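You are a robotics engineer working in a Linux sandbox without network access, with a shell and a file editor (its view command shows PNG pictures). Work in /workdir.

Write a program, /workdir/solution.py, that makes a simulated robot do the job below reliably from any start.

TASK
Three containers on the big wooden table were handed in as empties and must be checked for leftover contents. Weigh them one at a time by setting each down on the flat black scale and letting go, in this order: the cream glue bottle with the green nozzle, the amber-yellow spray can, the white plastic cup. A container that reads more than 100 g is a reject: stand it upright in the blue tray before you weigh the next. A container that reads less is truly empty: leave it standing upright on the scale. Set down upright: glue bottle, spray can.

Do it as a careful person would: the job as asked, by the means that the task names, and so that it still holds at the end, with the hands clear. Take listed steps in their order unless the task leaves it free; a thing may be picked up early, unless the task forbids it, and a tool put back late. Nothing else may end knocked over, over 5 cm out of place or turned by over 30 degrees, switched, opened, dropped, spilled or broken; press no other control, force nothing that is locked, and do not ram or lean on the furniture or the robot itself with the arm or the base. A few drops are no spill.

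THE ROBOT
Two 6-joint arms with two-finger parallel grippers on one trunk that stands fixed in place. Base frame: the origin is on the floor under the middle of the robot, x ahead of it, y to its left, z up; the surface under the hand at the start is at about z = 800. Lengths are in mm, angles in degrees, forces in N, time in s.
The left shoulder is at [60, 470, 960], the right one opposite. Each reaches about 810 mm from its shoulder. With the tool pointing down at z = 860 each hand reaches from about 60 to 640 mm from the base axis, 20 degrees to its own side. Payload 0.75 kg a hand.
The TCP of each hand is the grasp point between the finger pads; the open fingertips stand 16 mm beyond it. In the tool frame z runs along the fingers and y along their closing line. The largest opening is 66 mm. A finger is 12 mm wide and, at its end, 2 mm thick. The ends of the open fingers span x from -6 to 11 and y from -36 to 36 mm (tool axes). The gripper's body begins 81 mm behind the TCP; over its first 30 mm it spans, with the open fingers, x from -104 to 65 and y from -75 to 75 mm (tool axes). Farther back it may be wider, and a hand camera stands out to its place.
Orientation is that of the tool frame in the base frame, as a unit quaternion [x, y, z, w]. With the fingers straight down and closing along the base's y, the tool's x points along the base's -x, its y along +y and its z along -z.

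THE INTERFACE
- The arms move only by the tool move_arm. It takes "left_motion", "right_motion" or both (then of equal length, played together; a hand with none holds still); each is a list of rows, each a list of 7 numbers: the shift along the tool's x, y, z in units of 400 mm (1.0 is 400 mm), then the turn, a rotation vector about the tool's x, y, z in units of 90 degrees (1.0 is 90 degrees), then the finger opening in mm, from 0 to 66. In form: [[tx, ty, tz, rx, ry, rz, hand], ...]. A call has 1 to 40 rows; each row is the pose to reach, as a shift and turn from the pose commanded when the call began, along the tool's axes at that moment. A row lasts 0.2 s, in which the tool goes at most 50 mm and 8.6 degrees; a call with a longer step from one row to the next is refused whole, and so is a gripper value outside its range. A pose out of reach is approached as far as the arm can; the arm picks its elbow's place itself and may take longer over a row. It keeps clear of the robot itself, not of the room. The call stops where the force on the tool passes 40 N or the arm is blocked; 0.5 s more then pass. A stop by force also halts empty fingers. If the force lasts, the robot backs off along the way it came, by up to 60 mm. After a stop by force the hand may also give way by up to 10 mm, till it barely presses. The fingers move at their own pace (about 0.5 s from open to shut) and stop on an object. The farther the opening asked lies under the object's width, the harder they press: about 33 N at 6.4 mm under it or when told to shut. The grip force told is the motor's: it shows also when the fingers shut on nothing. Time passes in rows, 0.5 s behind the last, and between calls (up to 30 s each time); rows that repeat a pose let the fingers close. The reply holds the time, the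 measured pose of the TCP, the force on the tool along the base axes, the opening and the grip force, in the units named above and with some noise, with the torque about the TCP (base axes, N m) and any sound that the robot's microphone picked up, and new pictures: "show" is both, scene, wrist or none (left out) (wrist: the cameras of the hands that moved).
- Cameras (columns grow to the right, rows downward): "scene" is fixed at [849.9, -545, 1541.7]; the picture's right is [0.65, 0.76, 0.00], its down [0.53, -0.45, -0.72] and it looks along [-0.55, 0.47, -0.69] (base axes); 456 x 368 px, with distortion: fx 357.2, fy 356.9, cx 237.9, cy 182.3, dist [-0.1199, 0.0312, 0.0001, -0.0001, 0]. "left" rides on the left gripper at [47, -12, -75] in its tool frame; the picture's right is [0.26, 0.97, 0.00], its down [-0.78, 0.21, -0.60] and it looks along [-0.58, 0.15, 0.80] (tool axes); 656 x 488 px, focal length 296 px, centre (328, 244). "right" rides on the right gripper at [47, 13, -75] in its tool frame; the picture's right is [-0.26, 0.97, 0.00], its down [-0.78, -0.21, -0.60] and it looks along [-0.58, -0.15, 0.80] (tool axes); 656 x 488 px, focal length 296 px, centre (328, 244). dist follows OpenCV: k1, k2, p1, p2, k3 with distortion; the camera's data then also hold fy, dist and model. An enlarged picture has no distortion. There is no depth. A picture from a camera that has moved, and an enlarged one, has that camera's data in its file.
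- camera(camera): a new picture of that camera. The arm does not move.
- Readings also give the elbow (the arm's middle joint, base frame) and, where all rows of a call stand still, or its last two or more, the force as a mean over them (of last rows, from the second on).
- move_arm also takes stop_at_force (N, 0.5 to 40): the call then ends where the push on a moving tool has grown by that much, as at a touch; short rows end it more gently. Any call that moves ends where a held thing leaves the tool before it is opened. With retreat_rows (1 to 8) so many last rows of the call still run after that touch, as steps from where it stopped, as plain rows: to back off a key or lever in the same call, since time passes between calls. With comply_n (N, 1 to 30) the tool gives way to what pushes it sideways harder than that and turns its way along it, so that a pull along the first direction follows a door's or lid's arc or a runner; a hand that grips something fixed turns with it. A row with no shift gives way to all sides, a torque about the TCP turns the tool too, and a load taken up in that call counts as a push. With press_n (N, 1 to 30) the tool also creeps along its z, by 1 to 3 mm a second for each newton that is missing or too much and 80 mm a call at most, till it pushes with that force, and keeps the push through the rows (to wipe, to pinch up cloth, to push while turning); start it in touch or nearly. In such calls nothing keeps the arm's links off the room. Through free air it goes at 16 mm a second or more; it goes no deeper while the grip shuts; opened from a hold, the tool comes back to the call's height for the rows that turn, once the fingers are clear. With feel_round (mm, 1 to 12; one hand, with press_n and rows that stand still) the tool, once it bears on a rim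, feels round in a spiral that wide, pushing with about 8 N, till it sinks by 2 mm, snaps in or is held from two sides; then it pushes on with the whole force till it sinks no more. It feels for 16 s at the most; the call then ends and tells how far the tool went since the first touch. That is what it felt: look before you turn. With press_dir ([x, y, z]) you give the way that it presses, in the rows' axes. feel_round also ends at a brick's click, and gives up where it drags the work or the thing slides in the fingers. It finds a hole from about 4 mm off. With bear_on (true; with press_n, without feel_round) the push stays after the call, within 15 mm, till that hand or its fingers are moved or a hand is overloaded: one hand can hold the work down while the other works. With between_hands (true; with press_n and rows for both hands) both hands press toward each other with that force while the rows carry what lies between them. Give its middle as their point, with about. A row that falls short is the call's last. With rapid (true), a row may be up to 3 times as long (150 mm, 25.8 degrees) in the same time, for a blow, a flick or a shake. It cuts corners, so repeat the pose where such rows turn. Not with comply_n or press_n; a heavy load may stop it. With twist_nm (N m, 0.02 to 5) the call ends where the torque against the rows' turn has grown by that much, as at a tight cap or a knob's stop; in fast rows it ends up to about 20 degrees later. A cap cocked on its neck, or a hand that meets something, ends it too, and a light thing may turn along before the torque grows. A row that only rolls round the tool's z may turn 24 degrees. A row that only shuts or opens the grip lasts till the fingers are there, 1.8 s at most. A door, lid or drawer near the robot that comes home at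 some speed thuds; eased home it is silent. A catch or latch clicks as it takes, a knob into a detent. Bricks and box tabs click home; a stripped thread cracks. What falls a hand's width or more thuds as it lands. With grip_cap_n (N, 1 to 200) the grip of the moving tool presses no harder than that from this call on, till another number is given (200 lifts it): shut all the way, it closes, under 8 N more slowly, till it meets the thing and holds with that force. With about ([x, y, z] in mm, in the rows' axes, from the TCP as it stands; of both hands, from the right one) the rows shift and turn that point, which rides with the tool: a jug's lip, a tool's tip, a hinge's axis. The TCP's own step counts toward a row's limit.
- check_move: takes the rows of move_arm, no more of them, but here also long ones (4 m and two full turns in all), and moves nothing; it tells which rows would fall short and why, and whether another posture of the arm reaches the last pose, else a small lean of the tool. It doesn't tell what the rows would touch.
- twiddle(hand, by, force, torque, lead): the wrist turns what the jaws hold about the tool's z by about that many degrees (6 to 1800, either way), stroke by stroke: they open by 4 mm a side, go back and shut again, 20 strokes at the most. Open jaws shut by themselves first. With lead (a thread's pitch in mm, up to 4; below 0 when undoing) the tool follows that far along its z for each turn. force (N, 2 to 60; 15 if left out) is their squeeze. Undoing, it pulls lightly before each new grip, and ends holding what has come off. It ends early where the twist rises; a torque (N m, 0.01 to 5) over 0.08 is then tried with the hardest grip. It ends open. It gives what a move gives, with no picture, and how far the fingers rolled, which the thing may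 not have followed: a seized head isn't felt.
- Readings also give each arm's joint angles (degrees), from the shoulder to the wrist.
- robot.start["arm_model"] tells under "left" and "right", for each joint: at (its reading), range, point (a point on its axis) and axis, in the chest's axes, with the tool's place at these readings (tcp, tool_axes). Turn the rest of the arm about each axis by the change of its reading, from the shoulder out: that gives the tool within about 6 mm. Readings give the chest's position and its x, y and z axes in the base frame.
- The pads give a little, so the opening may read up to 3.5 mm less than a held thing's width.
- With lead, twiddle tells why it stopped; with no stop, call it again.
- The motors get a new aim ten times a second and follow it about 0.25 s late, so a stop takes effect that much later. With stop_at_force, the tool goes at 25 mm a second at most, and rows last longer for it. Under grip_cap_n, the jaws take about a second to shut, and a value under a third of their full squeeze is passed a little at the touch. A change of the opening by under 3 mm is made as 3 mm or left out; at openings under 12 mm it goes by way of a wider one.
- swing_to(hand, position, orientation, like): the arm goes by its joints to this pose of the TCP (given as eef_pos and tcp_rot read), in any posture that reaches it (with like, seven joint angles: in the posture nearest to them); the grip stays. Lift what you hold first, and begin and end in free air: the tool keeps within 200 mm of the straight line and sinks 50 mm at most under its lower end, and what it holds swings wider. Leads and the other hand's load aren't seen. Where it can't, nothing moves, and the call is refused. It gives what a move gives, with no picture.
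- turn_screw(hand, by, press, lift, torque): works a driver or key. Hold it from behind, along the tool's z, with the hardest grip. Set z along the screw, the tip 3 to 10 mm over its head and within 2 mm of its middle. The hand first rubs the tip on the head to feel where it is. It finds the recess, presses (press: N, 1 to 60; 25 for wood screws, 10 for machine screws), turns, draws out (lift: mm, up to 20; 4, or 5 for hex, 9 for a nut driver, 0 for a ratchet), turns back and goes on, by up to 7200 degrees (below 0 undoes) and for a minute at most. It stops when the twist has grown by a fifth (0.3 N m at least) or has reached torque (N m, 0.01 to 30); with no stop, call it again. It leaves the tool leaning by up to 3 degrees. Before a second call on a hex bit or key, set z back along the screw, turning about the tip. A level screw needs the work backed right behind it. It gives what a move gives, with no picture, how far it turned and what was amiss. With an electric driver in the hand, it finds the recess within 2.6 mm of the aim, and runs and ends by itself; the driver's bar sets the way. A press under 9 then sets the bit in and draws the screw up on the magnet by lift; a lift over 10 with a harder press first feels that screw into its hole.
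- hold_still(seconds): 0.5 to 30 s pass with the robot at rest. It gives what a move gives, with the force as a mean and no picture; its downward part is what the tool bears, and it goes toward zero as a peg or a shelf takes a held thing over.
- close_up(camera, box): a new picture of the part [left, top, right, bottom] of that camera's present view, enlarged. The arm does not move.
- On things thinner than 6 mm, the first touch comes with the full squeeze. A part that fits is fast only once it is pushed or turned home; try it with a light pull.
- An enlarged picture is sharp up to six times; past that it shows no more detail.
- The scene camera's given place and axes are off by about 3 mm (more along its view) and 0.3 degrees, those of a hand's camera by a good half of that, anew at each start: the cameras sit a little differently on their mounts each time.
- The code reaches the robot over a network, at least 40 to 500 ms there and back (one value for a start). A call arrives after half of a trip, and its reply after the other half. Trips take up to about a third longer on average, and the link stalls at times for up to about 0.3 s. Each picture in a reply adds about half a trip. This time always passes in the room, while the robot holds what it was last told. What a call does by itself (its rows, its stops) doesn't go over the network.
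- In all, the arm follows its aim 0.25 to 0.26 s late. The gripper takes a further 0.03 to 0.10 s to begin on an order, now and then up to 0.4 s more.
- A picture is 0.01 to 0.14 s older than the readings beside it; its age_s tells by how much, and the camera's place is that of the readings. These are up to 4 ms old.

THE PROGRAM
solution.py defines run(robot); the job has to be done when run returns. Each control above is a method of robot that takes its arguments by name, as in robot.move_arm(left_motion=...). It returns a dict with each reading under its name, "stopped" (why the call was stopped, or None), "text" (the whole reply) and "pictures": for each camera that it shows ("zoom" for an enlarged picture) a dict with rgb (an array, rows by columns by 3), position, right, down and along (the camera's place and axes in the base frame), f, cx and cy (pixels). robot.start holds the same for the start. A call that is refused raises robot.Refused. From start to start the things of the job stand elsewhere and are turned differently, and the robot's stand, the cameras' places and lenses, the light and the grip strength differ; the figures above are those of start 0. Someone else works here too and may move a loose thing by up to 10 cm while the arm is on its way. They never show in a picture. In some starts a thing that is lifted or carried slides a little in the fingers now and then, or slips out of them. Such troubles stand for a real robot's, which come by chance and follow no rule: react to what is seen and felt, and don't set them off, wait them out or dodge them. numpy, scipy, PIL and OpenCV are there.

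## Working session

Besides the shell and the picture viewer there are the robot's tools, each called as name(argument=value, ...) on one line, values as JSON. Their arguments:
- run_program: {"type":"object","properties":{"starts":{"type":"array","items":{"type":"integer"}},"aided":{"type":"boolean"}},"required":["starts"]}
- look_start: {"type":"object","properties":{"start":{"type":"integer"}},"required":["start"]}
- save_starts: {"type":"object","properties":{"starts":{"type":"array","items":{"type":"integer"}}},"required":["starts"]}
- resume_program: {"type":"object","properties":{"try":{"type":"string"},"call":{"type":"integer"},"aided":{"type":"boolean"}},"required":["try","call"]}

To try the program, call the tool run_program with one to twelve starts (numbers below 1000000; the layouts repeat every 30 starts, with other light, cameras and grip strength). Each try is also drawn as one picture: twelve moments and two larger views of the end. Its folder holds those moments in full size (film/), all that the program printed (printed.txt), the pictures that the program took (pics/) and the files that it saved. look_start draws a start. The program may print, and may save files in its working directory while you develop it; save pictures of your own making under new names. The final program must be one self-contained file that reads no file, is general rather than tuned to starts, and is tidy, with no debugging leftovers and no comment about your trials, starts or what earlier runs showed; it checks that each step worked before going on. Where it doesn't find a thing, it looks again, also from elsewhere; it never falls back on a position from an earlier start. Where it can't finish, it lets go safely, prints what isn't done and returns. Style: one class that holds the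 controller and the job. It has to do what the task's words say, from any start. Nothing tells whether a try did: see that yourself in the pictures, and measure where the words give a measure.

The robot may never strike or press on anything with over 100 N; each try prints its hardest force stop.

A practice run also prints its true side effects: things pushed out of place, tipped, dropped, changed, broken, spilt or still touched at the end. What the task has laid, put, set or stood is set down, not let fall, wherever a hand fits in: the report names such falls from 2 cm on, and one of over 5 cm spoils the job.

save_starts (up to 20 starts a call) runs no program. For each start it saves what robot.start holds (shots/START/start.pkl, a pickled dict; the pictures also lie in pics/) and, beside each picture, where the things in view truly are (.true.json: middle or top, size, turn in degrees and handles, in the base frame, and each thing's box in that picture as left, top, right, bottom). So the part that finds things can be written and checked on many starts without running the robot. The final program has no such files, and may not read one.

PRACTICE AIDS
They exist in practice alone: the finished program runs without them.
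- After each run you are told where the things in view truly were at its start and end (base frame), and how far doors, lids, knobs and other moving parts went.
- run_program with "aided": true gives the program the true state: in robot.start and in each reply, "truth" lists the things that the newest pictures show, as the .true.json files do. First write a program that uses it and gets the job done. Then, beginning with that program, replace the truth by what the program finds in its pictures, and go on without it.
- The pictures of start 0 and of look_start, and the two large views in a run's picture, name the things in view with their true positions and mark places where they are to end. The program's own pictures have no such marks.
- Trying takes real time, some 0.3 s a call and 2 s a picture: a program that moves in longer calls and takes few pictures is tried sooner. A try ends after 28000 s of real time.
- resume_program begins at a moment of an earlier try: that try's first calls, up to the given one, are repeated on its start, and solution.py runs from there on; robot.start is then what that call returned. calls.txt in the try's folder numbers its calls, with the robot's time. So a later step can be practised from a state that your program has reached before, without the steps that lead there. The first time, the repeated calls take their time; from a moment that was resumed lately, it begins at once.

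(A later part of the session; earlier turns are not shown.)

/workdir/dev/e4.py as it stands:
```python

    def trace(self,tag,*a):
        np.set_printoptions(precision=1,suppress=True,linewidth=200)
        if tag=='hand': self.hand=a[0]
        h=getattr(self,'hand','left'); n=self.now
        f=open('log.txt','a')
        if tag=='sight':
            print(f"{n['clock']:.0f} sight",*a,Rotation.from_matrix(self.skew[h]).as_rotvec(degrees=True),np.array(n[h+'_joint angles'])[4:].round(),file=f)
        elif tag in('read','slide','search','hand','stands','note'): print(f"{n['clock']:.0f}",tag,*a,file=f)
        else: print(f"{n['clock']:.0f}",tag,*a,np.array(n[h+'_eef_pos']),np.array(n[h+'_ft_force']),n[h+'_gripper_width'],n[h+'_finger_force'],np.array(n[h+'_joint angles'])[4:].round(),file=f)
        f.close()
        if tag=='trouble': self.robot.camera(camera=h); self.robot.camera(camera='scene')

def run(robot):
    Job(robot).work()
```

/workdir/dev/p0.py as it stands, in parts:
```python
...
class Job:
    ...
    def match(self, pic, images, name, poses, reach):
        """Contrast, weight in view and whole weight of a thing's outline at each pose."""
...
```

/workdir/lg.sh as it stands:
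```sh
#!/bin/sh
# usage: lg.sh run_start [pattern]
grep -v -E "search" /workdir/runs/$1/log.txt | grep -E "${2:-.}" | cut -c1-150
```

```bash
cd /workdir && mkdir -p good && cp solution.py good/v3.py && cp dev/p0.py dev/p1.py dev/p2.py good/ && cat > cg.py <<'EOF'
import sys,glob,re
for d in sorted(glob.glob(f'/workdir/runs/{sys.argv[1]}_*')):
    out=[];sw=None
    for l in open(d+'/log.txt'):
        w=l.split()
        if w[1]=='hand': out.append('|'+w[2][0])
        if w[1]=='in': sw=w[3]
        m=re.match(r'\d+ grip .*?\] \[.*?\] (\S+) (\S+)',l)
        if m: out.append(f'{sw}:{m[1]}' if sw!='0' else m[1])
        m=re.match(r'\d+ slide \w+ (\S+) (None|\[(.*)\])',l)
        if m:
            if m[2]=='None': out.append('s?')
            else:
                v=[float(x) for x in m[3].split()]
                if v[2]<-4 or abs(v[0])+abs(v[1])>14: out.append(f's({v[0]:.0f},{v[1]:.0f},{v[2]:.0f})')
        m=re.match(r'\d+ down \[(.*?)\]',l)
        if m:
            v=[float(x) for x in m[1].split()]
            if max(map(abs,v))>9: out.append(f'd({v[0]:.0f},{v[1]:.0f},{v[2]:.0f})')
        if w[1]=='trouble': out.append('T')
        if w[1]=='read' and w[2]!='scene': out.append('r'+w[2][0]+(w[4] if len(w)>4 else 'H'))
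    print(d.split('start')[1],' '.join(out))
EOF
python cg.py 016; ./lg.sh 016_start25 | awk '/sight right can/{f=1} f' | head -40 | cut -c1-140
```

```text
17 |l 26.6 |r 28.1 |l 63.8 |r 65.4 -15:63.8 s? |l 6.8 s? s(5,-15,-4)
21 |l 28.7 rl0.88 rl0.88 |r 27.8 |l 65.5 15:63.5 rl0.89 rl0.89 |r 63.5 |l 5.8 s? s(7,-16,-3) rl0.9 rl0.9
23 |l 27.5 rl0.91 rl0.9 |r 26.6 d(5,1,-9) |l 65.3 15:63.7 rl0.91 rl0.91 |r 64.0 |l 6.7 s? s? rl0.91 rl0.9
25 |l 10:27.7 rl0.9 rl0.9 |r 29.5 |l 65.3 15:63.6 s(-1,2,-7) s(1,0,-7) rl0.89 rl0.89 |r 65.3 -15:65.6 -23:64.9 -8:64.7 T |r 63.6 |l 6.8 s? s? rl0.91 rl0.91
26 |l 35:27.8 rl0.89 rl0.89 |r 27.0 |l 64.4 rl0.9 rl0.9 |r 64.4 |l 6.3 s? rl0.9 rl0.9
29 |l 26.9 |r 28.1 s(1,-3,-12) |l 63.6 |r 63.6 |l 7.4 s? s?
32 |r 27.5 rl0.91 rl0.91 |r 27.2 |l 63.5 rl0.9 rl0.9 |r 63.5 s(3,0,-4) d(3,2,10) |r 5.5 rl0.91 rl0.91
8 |l 26.9 rl0.9 rl0.9 |r 27.7 |l 65.1 15:64.4 s(11,-6,1) rl0.9 rl0.9 |r 65.1 -15:64.0 d(12,3,-0) |l 7.4 s? s? rl0.9 rl0.9
169 sight right can [  9.3   2.7 173.3] 15.3 [498.5 -15.  822.2] 0.64 [ 3.5  2.1 -2.5] [ 0. 38.  0.]
171 sight right can [  0.1  -3.  106.9] 2.1 [493.8 -16.4 823.5] 0.63 [ 2.8  2.5 -3.3] [-0. 33.  7.]
173 sight right can [ 3.  -4.4 72. ] -1.1 [493.2 -16.9 825. ] 0.63 [ 2.7  2.4 -3.4] [-0. 30.  7.]
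176 sight right can [-30.2   0.2  16.7] -0.6 [493.5 -18.1 825.4] 0.71 [ 3.2  2.5 -3. ] [-1. 21.  7.]
177 sight right can [-31.    0.4  16.7] -0.5 [493.8 -18.1 825.5] 0.71 [ 3.3  2.5 -2.9] [-0. 21.  7.]
179 in 44 0 [2.7 1.5 2.3] [491.1 -19.6 941.2] [-15.4 -15.1  -2.1] 66.0 0.0 [ 0. 27.  6.]
182 grip [492.5 -19.8 941.5] [-9.7 -9.8  1.6] 65.3 24.4 [ 0. 27.  6.]
189 sight right can [ 21.2  -5.4 189.6] 5.6 [498.  -13.8 814.6] 0.63 [ 3.2  1.8 -2.9] [-25.  44.  41.]
191 sight right can [ -5.5  -5.3 106. ] 1.5 [496.1 -15.9 819.4] 0.65 [ 3.5  1.4 -3.1] [-26.  38.  45.]
192 sight right can [ 1.6 -3.4 74. ] 0.9 [494.9 -14.7 820.7] 0.65 [ 2.9  1.1 -4. ] [-27.  36.  45.]
195 sight right can [-30.2   1.8  17.1] 0.7 [495.9 -15.2 821.8] 0.71 [ 3.2  0.8 -3.7] [-31.  27.  50.]
196 sight right can [-30.6   2.1  16.9] 1.0 [496.  -15.1 821.8] 0.71 [ 3.2  0.7 -3.6] [-31.  27.  51.]
198 sight right can [-30.7   2.2  16.6] 1.2 [495.8 -14.8 821.8] 0.7 [ 3.2  0.7 -3.7] [-32.  27.  51.]
199 sight right can [-31.5   1.4  16.4] 0.2 [495.7 -15.  821.9] 0.71 [ 3.2  0.7 -3.7] [-32.  27.  51.]
202 in 44 -15 [ 0.8 -0.7  0.1] [494.9 -14.3 939.8] [-6.6 -6.4  2.1] 66.0 0.0 [-25.  32.  42.]
204 grip [496.  -14.3 940.2] [-5.2 -5.1  1.8] 65.6 24.1 [-25.  32.  43.]
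210 sight right can [ 18.   -6.4 198.7] 2.9 [505.  -12.7 811.4] 0.63 [ 3.1  1.2 -3.3] [-34.  51.  56.]
212 sight right can [ -6.   -2.9 105.2] 2.6 [502.2 -13.  817. ] 0.62 [ 2.9  0.6 -4.1] [-34.  44.  58.]
214 sight right can [-1.1 -2.3 74.2] 0.9 [502.8 -12.4 819.3] 0.65 [ 2.7 -0.  -4.4] [-34.  42.  58.]
216 sight right can [-26.3  -0.4  19.2] -1.4 [502.6 -12.9 820. ] 0.71 [ 2.9 -0.2 -4.2] [-38.  36.  63.]
217 sight right can [-25.1   0.3  18.7] -0.7 [502.7 -12.4 820. ] 0.71 [ 2.8 -0.2 -4.3] [-38.  35.  63.]
218 sight right can [-24.8   0.7  18. ] -0.2 [502.9 -12.8 820.6] 0.71 [ 2.8 -0.3 -4.2] [-38.  35.  63.]
220 in 44 -23 [1.8 0.4 1.1] [501.1 -13.2 937.5] [-15.  -17.8  -2.6] 66.0 0.0 [-34.  37.  57.]
223 grip [502.4 -13.6 937.5] [ -9.4 -11.6   0.2] 64.9 24.1 [-34.  37.  57.]
230 sight right can [ -1.  -12.2 184.6] -6.8 [511.7 -12.3 820.5] 0.6 [ 2.7  0.6 -3.4] [-14.  40.  26.]
232 sight right can [  3.1  -4.1 121.4] 2.4 [510.3 -16.  821. ] 0.62 [ 3.3  1.  -2.9] [-15.  34.  28.]
234 sight right can [ 2.4 -1.2 72.2] 2.8 [507.9 -16.3 823.4] 0.63 [ 3.   1.1 -3.4] [-15.  32.  28.]
236 sight right can [-23.5   0.6  18.2] 0.1 [508.8 -14.8 825.9] 0.66 [ 2.7  0.5 -3.7] [-19.  25.  32.]
239 in 44 -8 [-0.1 -0.7  0.1] [508.9 -14.1 943.8] [-16.2 -17.3  -3.2] 66.0 0.1 [-14.  29.  27.]
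241 grip [509.6 -13.9 944.2] [-12.1 -10.8   0.7] 64.7 23.5 [-14.  29.  26.]
247 trouble the grip missed [ 417.8  -74.1 1047.7] [ 9.5 11.2 -0.2] 66.0 0.1 [-17.  38.  30.]
254 hand right
257 sight right can [  3.4   3.  175.2] 12.8 [517.  -14.9 823.3] 0.63 [ 2.6  1.1 -3.2] [-0. 36.  4.]
259 sight right can [ -2.3  -2.7 108.3] 2.9 [515.  -18.5 824. ] 0.65 [ 3.   1.8 -2.8] [-0. 32.  6.]
261 sight right can [ 4.  -2.6 71.6] 0.6 [511.8 -18.9 824.9] 0.64 [ 2.5  2.  -3.7] [-0. 30.  7.]
264 sight right can [-29.9   0.5  16.9] -0.5 [512.5 -19.9 825.4] 0.68 [ 2.9  2.1 -3.3] [-1. 20.  7.]
266 in 45 0 [ 1.4 -0.2  1.1] [511.1 -19.7 942.3] [-16.9 -14.8   0.3] 66.0 0.0 [ 0. 26.  6.]
269 grip [512.9 -18.8 942.7] [-13.9 -11.9  -0.7] 63.6 24.3 [ 1. 27.  5.]
273 slide can 0.68 [0.1 0.6 1.5]
280 carried [ 1.5 -2.2 85.3] [ 411.7 -382.1 1014. ] [0.7 1.6 4.5] 63.6 24.1 [-42.  34.  66.]
```

```bash
cd /workdir && wc -l dev/p0.py dev/p1.py dev/p2.py dev/e4.py && cat dev/p0.py
```

```text
  296 dev/p0.py
  514 dev/p1.py
  120 dev/p2.py
   15 dev/e4.py
  945 total
"""Weigh three containers on the scale and stand the rejects in the blue tray."""

import cv2
import numpy as np
from scipy.sparse import coo_matrix
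from scipy.sparse.csgraph import dijkstra
from scipy.spatial.transform import Rotation

UP = np.array([0.0, 0.0, 1.0])
TABLE = 800.0
SHOULDER = {"left": np.array([60.0, 470.0, 960.0]), "right": np.array([60.0, -470.0, 960.0])}
ZONE = ((220.0, 680.0), (-620.0, 520.0))
ORDER = ("bottle", "can", "cup")
LIMIT = 100
ATTEMPTS = 6


def unit(vectors):
    return vectors / (np.linalg.norm(vectors, axis=-1, keepdims=True) + 1e-9)


def turned(vector):
    return Rotation.from_rotvec(vector).as_matrix()


def side(heights, radii, weight):
    """Both flanks of a round thing, as rows of height, radius, bearing, kind and weight."""
    return [(z, r, b, 0, weight) for z, r in np.broadcast(heights, radii) for b in (90, -90)]


def arc(height, radius, first, last, way, weight):
    """A level ring between two bearings from the camera; its colour ends upward (1) or downward (-1)."""
    return [(height, radius, s * b, way, weight) for b in range(first, last + 1, 8) for s in (1, -1)]


def dome(height, radius, weight):
    return [(height, radius, s * b, 2, weight) for b in range(25, 86, 10) for s in (1, -1)]


# The outline of each thing, in parts of one colour. A round thing leans about its "mark" height.
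ROUND = {
    "bottle": dict(mark=168.0, parts={
        "green": side(range(162, 175, 3), 16.0, 1.0) + side((188, 193, 198, 203), (4.7, 4.2, 3.7, 3.2), 0.6)
        + arc(160, 16.0, 4, 60, -1, 0.8) + arc(175, 16.0, 112, 136, 1, 0.3)}),
    "can": dict(mark=130.0, parts={
        "amber": side(range(113, 144, 4), 32.6, 1.0) + side(range(8, 110, 8), 32.6, 0.5)
        + arc(145, 32.6, 4, 68, 1, 1.5) + arc(3, 32.6, 4, 60, -1, 0.4),
        "grey": dome(146, 32.0, 1.0)}),
    "cup": dict(mark=80.0, parts={
        "white": side(range(12, 80, 11), np.linspace(36.3, 41.0, 7), 1.0) + arc(80, 41.2, 108, 176, 1, 0.7)
        + arc(0, 35.0, 4, 60, -1, 0.4),
        "ridge": arc(80, 40.4, 4, 84, -1, 1.0) + arc(80, 40.4, 100, 176, -1, 1.0)}),
}
BOXES = {"scale": dict(size=(220.0, 170.0, 18.0), turns=45, step=16.0, parts=["black"]),
         "tray": dict(size=(240.0, 340.0, 50.0), turns=90, step=16.0, parts=["blue"]),
         "display": dict(size=(24.0, 60.0, 1.0), turns=45, step=4.0, parts=["lit"])}
DISPLAY_AT = (-86.0, 0.0, 18.0)

# Where containers are stood: the middle and half size of the scale's pan and of the tray's floor.
BEDS = {"scale": dict(at=(18.0, 0.0, 18.0), half=(73.0, 70.0)), "tray": dict(at=(0.0, 0.0, 4.0), half=(117.0, 167.0))}

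# The display's signs as pen strokes, in hundredths of the type size.
STROKES = {
    "0": (28, 64, 16, 59, 11, 44, 11, 25, 16, 10, 28, 5, 39, 10, 44, 25, 44, 44, 39, 59, 28, 64),
    "1": (11, 53, 30, 64, 30, 5, 11, 5, 48, 5),
    "2": (10, 51, 15, 60, 28, 64, 40, 60, 44, 49, 38, 38, 14, 17, 9, 5, 48, 5),
    "3": (10, 52, 16, 61, 28, 64, 40, 60, 43, 50, 38, 39, 25, 35, 39, 32, 45, 20, 40, 8, 28, 4, 15, 7, 9, 17),
    "4": (39, 4, 39, 64, 35, 64, 7, 20, 51, 19),
    "5": (45, 63, 14, 63, 12, 34, 20, 38, 31, 40, 42, 35, 46, 22, 41, 9, 28, 4, 16, 7, 10, 16),
    "6": (44, 56, 38, 62, 29, 64, 17, 59, 11, 44, 11, 25, 16, 10, 29, 4, 41, 9, 45, 22, 41, 35, 30, 39, 12, 30),
    "7": (8, 63, 46, 63, 34, 42, 26, 22, 24, 4),
    "8": (28, 36, 16, 40, 12, 50, 17, 61, 28, 64, 39, 61, 44, 50, 39, 40, 15, 32, 10, 19, 16, 7, 28, 4, 40, 7, 45, 19,
          41, 32, 28, 36),
    "9": (11, 13, 17, 7, 26, 4, 38, 10, 44, 25, 44, 44, 39, 59, 26, 64, 14, 60, 10, 47, 14, 34, 25, 30, 43, 39),
    "g": (13, -9, 19, -14, 30, -16, 43, -12, 47, 2, 47, 48, 46, 35, 39, 46, 28, 48, 16, 43, 11, 27, 16, 11, 28, 6,
          39, 9, 46, 20)}
LEGIBLE = 0.83

FINGER_EDGES = [((6.5, 32.7, 16.0), (0.5, 32.7, 16.0), (0, -1, 0.3)),
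                ((-2.5, 33.0, 13.0), (-14.1, 36.2, -20.0), (-1, 0, 0)),
                ((10.0, 33.0, 12.0), (16.7, 45.9, -20.0), (1, 0, 0))]
FINGER_HULL = np.array([(9.5, 32, 17), (-2.5, 32, 17), (9.5, 36, 17), (-26, 38, -50), (25, 58, -50), (20, 36, -50)])

# Points on the hand, in tool axes: fingers, body and wrist.
HAND = np.array(
    [(x, s * y, z) for z, xs, ys in ((16, (-6, 11), (36,)), (-10, (-11, 16), (33, 45)), (-35, (-20, 22), (35, 56)),
                                     (-60, (-28, 30), (38, 68))) for x in xs for y in ys for s in (1, -1)]
    + [(x, y, z) for z in (-81, -111) for x in (-104, -60, -20, 22, 65) for y in (-75, -50, -25, 0, 25, 50, 75)]
    + [(x, y, z) for z in (-145, -180, -215) for x in (-45, 45) for y in (-40, 0, 40)], float)
OPEN = 66.0
UPPER_ARM, FOREARM, WRIST = 306.0, 300.0, 200.0
EASY_STRETCH = 490.0
EASY_BEND = 15.0
EASY_RANGE = 630.0
HIGH = 1080.0
LIFT = 30.0
PARK = (250.0, 310.0, 1130.0)
LOOKOUTS = [((270.0, 330.0, 1150.0), -25, 25), ((240.0, 170.0, 1180.0), -20, 15), ((300.0, 420.0, 1150.0), -10, 15)]

# Least match quality to count a thing as found on the table, and as seen from close by.
FOUND = {"bottle": 0.5, "can": 0.3, "cup": 0.45, "scale": 0.35, "tray": 0.45}
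SEEN = {"bottle": 0.55, "can": 0.45, "cup": 0.6}

# How each container is held: the TCP's place from its foot, the tool's least, best and most tilt, the
# halts for a look on the way in, the sideways play, the opening that shows a good grip, how far it may
# slide before it is gripped anew, and its bulk as (radius, height).
GRASP = {
    "bottle": dict(height=166.0, beyond=3.0, aside=0.0, slope=0.0, tilts=(35, 43, 60), halts=(130, 80, 45),
                   dip=0.0, play=2.0, width=(24, 36), slack=5.0, release=OPEN, bulk=((31, 150), (20, 205))),
    "can": dict(height=118.0, beyond=0.0, aside=0.0, slope=0.0, tilts=(37, 42, 60), halts=(165, 115, 75, 50),
                dip=0.85, play=0.6, width=(56, 64.6), slack=10.0, release=OPEN, bulk=((33, 165), (20, 192))),
    "cup": dict(height=66.0, beyond=6.0, aside=39.5, slope=4.0, tilts=(20, 25, 45), halts=(150, 95, 55),
                dip=0.0, play=2.5, width=(1.5, 9), slack=7.0, release=26.0, bulk=((43, 80),)),
}


class Job:
    """Finds, carries and weighs the containers. A step that fails raises RuntimeError and is done anew."""

    def __init__(self, robot):
        self.robot = robot
        self.now = robot.start
        self.rng = np.random.default_rng(0)
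        self.wood = {name: self.wood_colour(pic) for name, pic in robot.start["pictures"].items()}
        self.at = {}
        self.hold = None
        self.aim = {hand: self.pose(hand)[1] for hand in SHOULDER}
        self.opening = {hand: OPEN for hand in SHOULDER}
        self.skew = {hand: np.eye(3) for hand in SHOULDER}
        self.shift = {hand: np.zeros(3) for hand in SHOULDER}
        self.mount = {hand: np.zeros(3) for hand in SHOULDER}
        self.backdrop = {hand: np.zeros(robot.start["pictures"][hand]["rgb"].shape[:2]) for hand in SHOULDER}
        for hand in SHOULDER:
            self.tag(robot.start["pictures"][hand], hand)

    # ------------------------------------------------------------------ pictures

    @staticmethod
    def project(pic, points):
        """Pixel columns and rows of points in the base frame."""
        d = points - pic["position"]
        depth = np.maximum(d @ pic["along"], 1.0)
        x, y = d @ pic["right"] / depth, d @ pic["down"] / depth
        if pic.get("dist") is not None:
            r2 = np.minimum(x * x + y * y, 2.0)
            bend = 1 + pic["dist"][0] * r2 + pic["dist"][1] * r2 * r2
            x, y = x * bend, y * bend
        return pic["cx"] - 0.5 + pic["f"] * x, pic["cy"] - 0.5 + pic.get("fy", pic["f"]) * y

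    def sample(self, pic, image, points):
        """The image's values at points given as rows by columns by 3; NaN outside of it."""
        u, v = self.project(pic, points)
        return cv2.remap(image, u.astype(np.float32), v.astype(np.float32), cv2.INTER_LINEAR,
                         borderMode=cv2.BORDER_CONSTANT, borderValue=(np.nan,) * 3)

    def wood_colour(self, pic):
        """The table's colour in this camera, to which all other colours are related."""
        x, y = np.meshgrid(np.arange(300, 700, 8.0), np.arange(-500, 400, 8.0))
        rgb = self.sample(pic, pic["rgb"].astype(np.float32), np.dstack([x, y, np.full_like(x, TABLE)]))
        rgb = rgb[np.isfinite(rgb).all(axis=2)]
        rgb = rgb[rgb[:, 1] > 0.6 * np.percentile(rgb[:, 1], 90)]
        warmth = (rgb[:, 0] + 6) / (rgb[:, 2] + 6)
        return np.median(rgb[warmth > 0.9 * np.percentile(warmth, 75)], axis=0)

    def colour_map(self, pic, colour, pixel=1.0):
        """How much each pixel looks like this colour, from 0 to 1; pixel is its size in mm."""
        def ramp(value, low, high):
            return np.clip((value - low) / (high - low), 0, 1)

        rgb = cv2.GaussianBlur(pic["rgb"].astype(np.float32), (0, 0), 0.7)
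        log = np.log((rgb + 6) / (self.wood[pic["camera"]] + 6)).astype(np.float32)
        red, yellow, light = log[..., 0] - log[..., 1], log[..., 1] - log[..., 2], log[..., 1]
        cool = -(red + yellow)
        blue = ramp(cool, 0.45, 0.7) * ramp(-yellow, 0.2, 0.35)
        if colour == "green":
            out = ramp(-red, 0.12, 0.45) * ramp(yellow, -0.25, -0.1)
        elif colour == "amber":
            out = ramp(yellow, 0.1, 0.5) * ramp(red, -0.05, 0.05) * ramp(light, -1.7, -1.2)
        elif colour == "blue":
            out = blue
        elif colour == "white":
            out = ramp(cool, 0.02, 0.2) * ramp(light, -1.0, -0.6) * (1 - blue)
        elif colour == "grey":
            out = ramp(cool, 0.02, 0.2) * ramp(light, -1.3, -0.9) * (1 - blue)
        elif colour == "ridge":
            size = 2 * int(max(2, 2.5 / pixel)) + 1
            lift = cv2.morphologyEx(light, cv2.MORPH_TOPHAT, cv2.getStructuringElement(cv2.MORPH_ELLIPSE, (size, size)))
            out = ramp(lift, 0.015, 0.06 if pixel > 1.5 else 0.12) * ramp(light, -0.7, -0.4) * ramp(cool, 0.0, 0.1)
        elif colour == "black":
            out = np.maximum(ramp(-light, 0.5, 1.1), 0.7 * ramp(cool, 0.1, 0.25)) * (1 - blue)
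        else:
            size = 2 * int(3.0 / pixel) + 1
            out = ramp(cv2.morphologyEx(light, cv2.MORPH_CLOSE, np.ones((size, size))), -1.5, 0.4)
        if "fingers" in pic:
            out[pic["fingers"]] = np.nan
        return out

    @staticmethod
    def box_outline(size, poses, eye):
        """Points on a box's outline, the outward way at each, their weights and the room inside them."""
        run = np.linspace(-0.42, 0.42, 10)
        local = np.array([[(s, t), (t, s)][k] for k in (0, 1) for s in (0.5, -0.5) for t in run])
        turn = np.exp(1j * poses[:, 3:4])
        at, out = local * size[:2] @ [1, 1j] * turn, np.trunc(2 * local) @ [1, 1j] * turn
        at, out = (np.dstack([c.real, c.imag, np.zeros(c.shape)]) for c in (at, out))
        points = poses[:, None, :3] + at
        points[..., 2] += np.where(((eye - points) * out).sum(axis=2) > 0, 1.0, size[2])
        return points, out, np.ones(len(local)), np.full(len(local), min(size[:2]) / 2)

    @staticmethod
    def round_outline(rows, mark, poses, eye):
        """The same for a round thing. A pose is the foot's x, y, z, a turn, and the lean along x and y."""
        z, radius, bearing, kind, weight = np.array(rows, float).T
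        bearing = np.radians(bearing)
        to_eye = eye - poses[:, :3]
        far = np.maximum(np.hypot(to_eye[:, :1], to_eye[:, 1:2]), radius + 1)
        angle = np.arctan2(to_eye[:, 1:2], to_eye[:, :1]) + bearing - np.sin(bearing) * np.arcsin(radius / far)
        out = np.dstack([np.cos(angle), np.sin(angle), np.zeros(angle.shape)])
        if kind[0] == 2:
            ray = unit(to_eye - z[0] * UP)[:, None]
            across = unit(np.cross(UP, ray))
            out = across * np.sin(bearing)[:, None] + np.cross(ray, across) * np.cos(bearing)[:, None]
        local = out * radius[:, None] + (z - mark)[:, None] * UP
        lean = poses[:, None, 4:6]
        points = poses[:, None, :3] + mark * UP + np.dstack([
            local[..., :2] + local[..., 2:] * lean, local[..., 2] - (local[..., :2] * lean).sum(axis=2)])
        across = unit(np.cross(np.cross(UP, out), points - eye))
        across *= (np.sign(across[..., 2]) * kind)[..., None]
        return points, np.where(np.abs(kind)[:, None] == 1, across, out), weight, radius

    def contrast(self, pic, image, outline, reach):
        """For each outline: how far the colour lies inside it and not outside, and the weight in view."""
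        points, out, weight, room = outline
        total, seen = 0, 0
        for step in (reach, reach / 3):
            inside = self.sample(pic, image, points - out * np.minimum(step, room)[:, None])
            gain = inside - self.sample(pic, image, points + out * step)
            total = total + np.nan_to_num(gain) @ weight / 2
            seen = seen + np.isfinite(gain) @ weight / 2
        return np.array([total, seen, np.full(len(points), weight.sum())])

    def match(self, pic, images, name, poses, reach):
        """Contrast, weight in view and whole weight of a thing's outline at each pose."""
        if name in BOXES:
            outline = self.box_outline(BOXES[name]["size"], poses, pic["position"])
            return sum(self.contrast(pic, image, outline, reach) for image in images.values())
        total = 0
        for colour, rows in ROUND[name]["parts"].items():
            points, out, weight, room = self.round_outline(rows, ROUND[name]["mark"], poses, pic["position"])
            image, step = images[colour], reach
            if colour == "ridge":
                pixel = np.linalg.norm(pic["position"] - poses[0, :3] - ROUND[name]["mark"] * UP) / pic["f"]
                size = 2 * int(0.35 * reach / pixel) + 1
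                image = cv2.GaussianBlur(cv2.dilate(image, np.ones((size, size))), (size, size), 0)
                room, step = 0 * room, 3 * max(reach, 3.0)
            total = total + self.contrast(pic, image, (points, out, weight, room), step)
        return total

    def climb(self, score, start, spread, coarse, fine):
        """Cross-entropy search for the best score near start, on an ever finer scale."""
        mean, cov = np.array(start, float), np.diag(np.square(spread))
        for reach in np.geomspace(coarse, fine, 12):
            tries = self.rng.multivariate_normal(mean, cov, 240, method="eigh")
            best = tries[np.argsort(-score(tries, reach))[:24]]
            cov = 0.8 * (best - mean).T @ (best - mean) / len(best) + 0.2 * cov
            mean = best.mean(axis=0)
        return mean

    def fit(self, pic, name, centre, span, rise=0.0, lean=0.0):
        """Pose and quality of the best match whose foot lies within span (x, y) and rise of centre."""
        model = ROUND.get(name) or BOXES[name]
        pixel = np.linalg.norm(pic["position"] - centre - model.get("mark", 0) * UP) / pic["f"]
        images = {colour: self.colour_map(pic, colour, pixel) for colour in model["parts"]}
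        step = model.get("step", 7.0 if max(span) > 50 else 4.0)
        turns = np.radians(np.arange(-model["turns"], model["turns"], 7.5)) if name in BOXES else [0.0]

        def line(middle, half):
            return middle + step * np.arange(-(half // step), half // step + 1)

        def score(poses, reach):
            return self.match(pic, images, name, poses, reach)[0]

        grid = np.stack(np.meshgrid(line(centre[0], span[0]), line(centre[1], span[1]), line(centre[2], rise),
                                    turns, [0.0], [0.0]), axis=-1).reshape(-1, 6)
        scores = np.concatenate([score(part, 1.3 * step) for part in np.array_split(grid, 1 + len(grid) // 4000)])
        spread = [step / 2, step / 2, step / 2 * (rise > 0), 0.07 * (name in BOXES), lean, lean]
        fine = max(2.5 * pixel, model.get("step", 4.0) / 4)
        found = []
        for _ in range(4):
            seed = grid[np.argmax(scores)]
            scores[np.linalg.norm(grid[:, :3] - seed[:3], axis=1) < 3 * step] = -np.inf
            pose = self.climb(score, seed, spread, 1.3 * step, fine)
            total, seen, whole = self.match(pic, images, name, pose[None], 2 * fine)[:, 0]
            found.append((total / max(seen, 0.6 * whole), pose))
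        quality, pose = max(found, key=lambda item: item[0])
        return pose, quality
```

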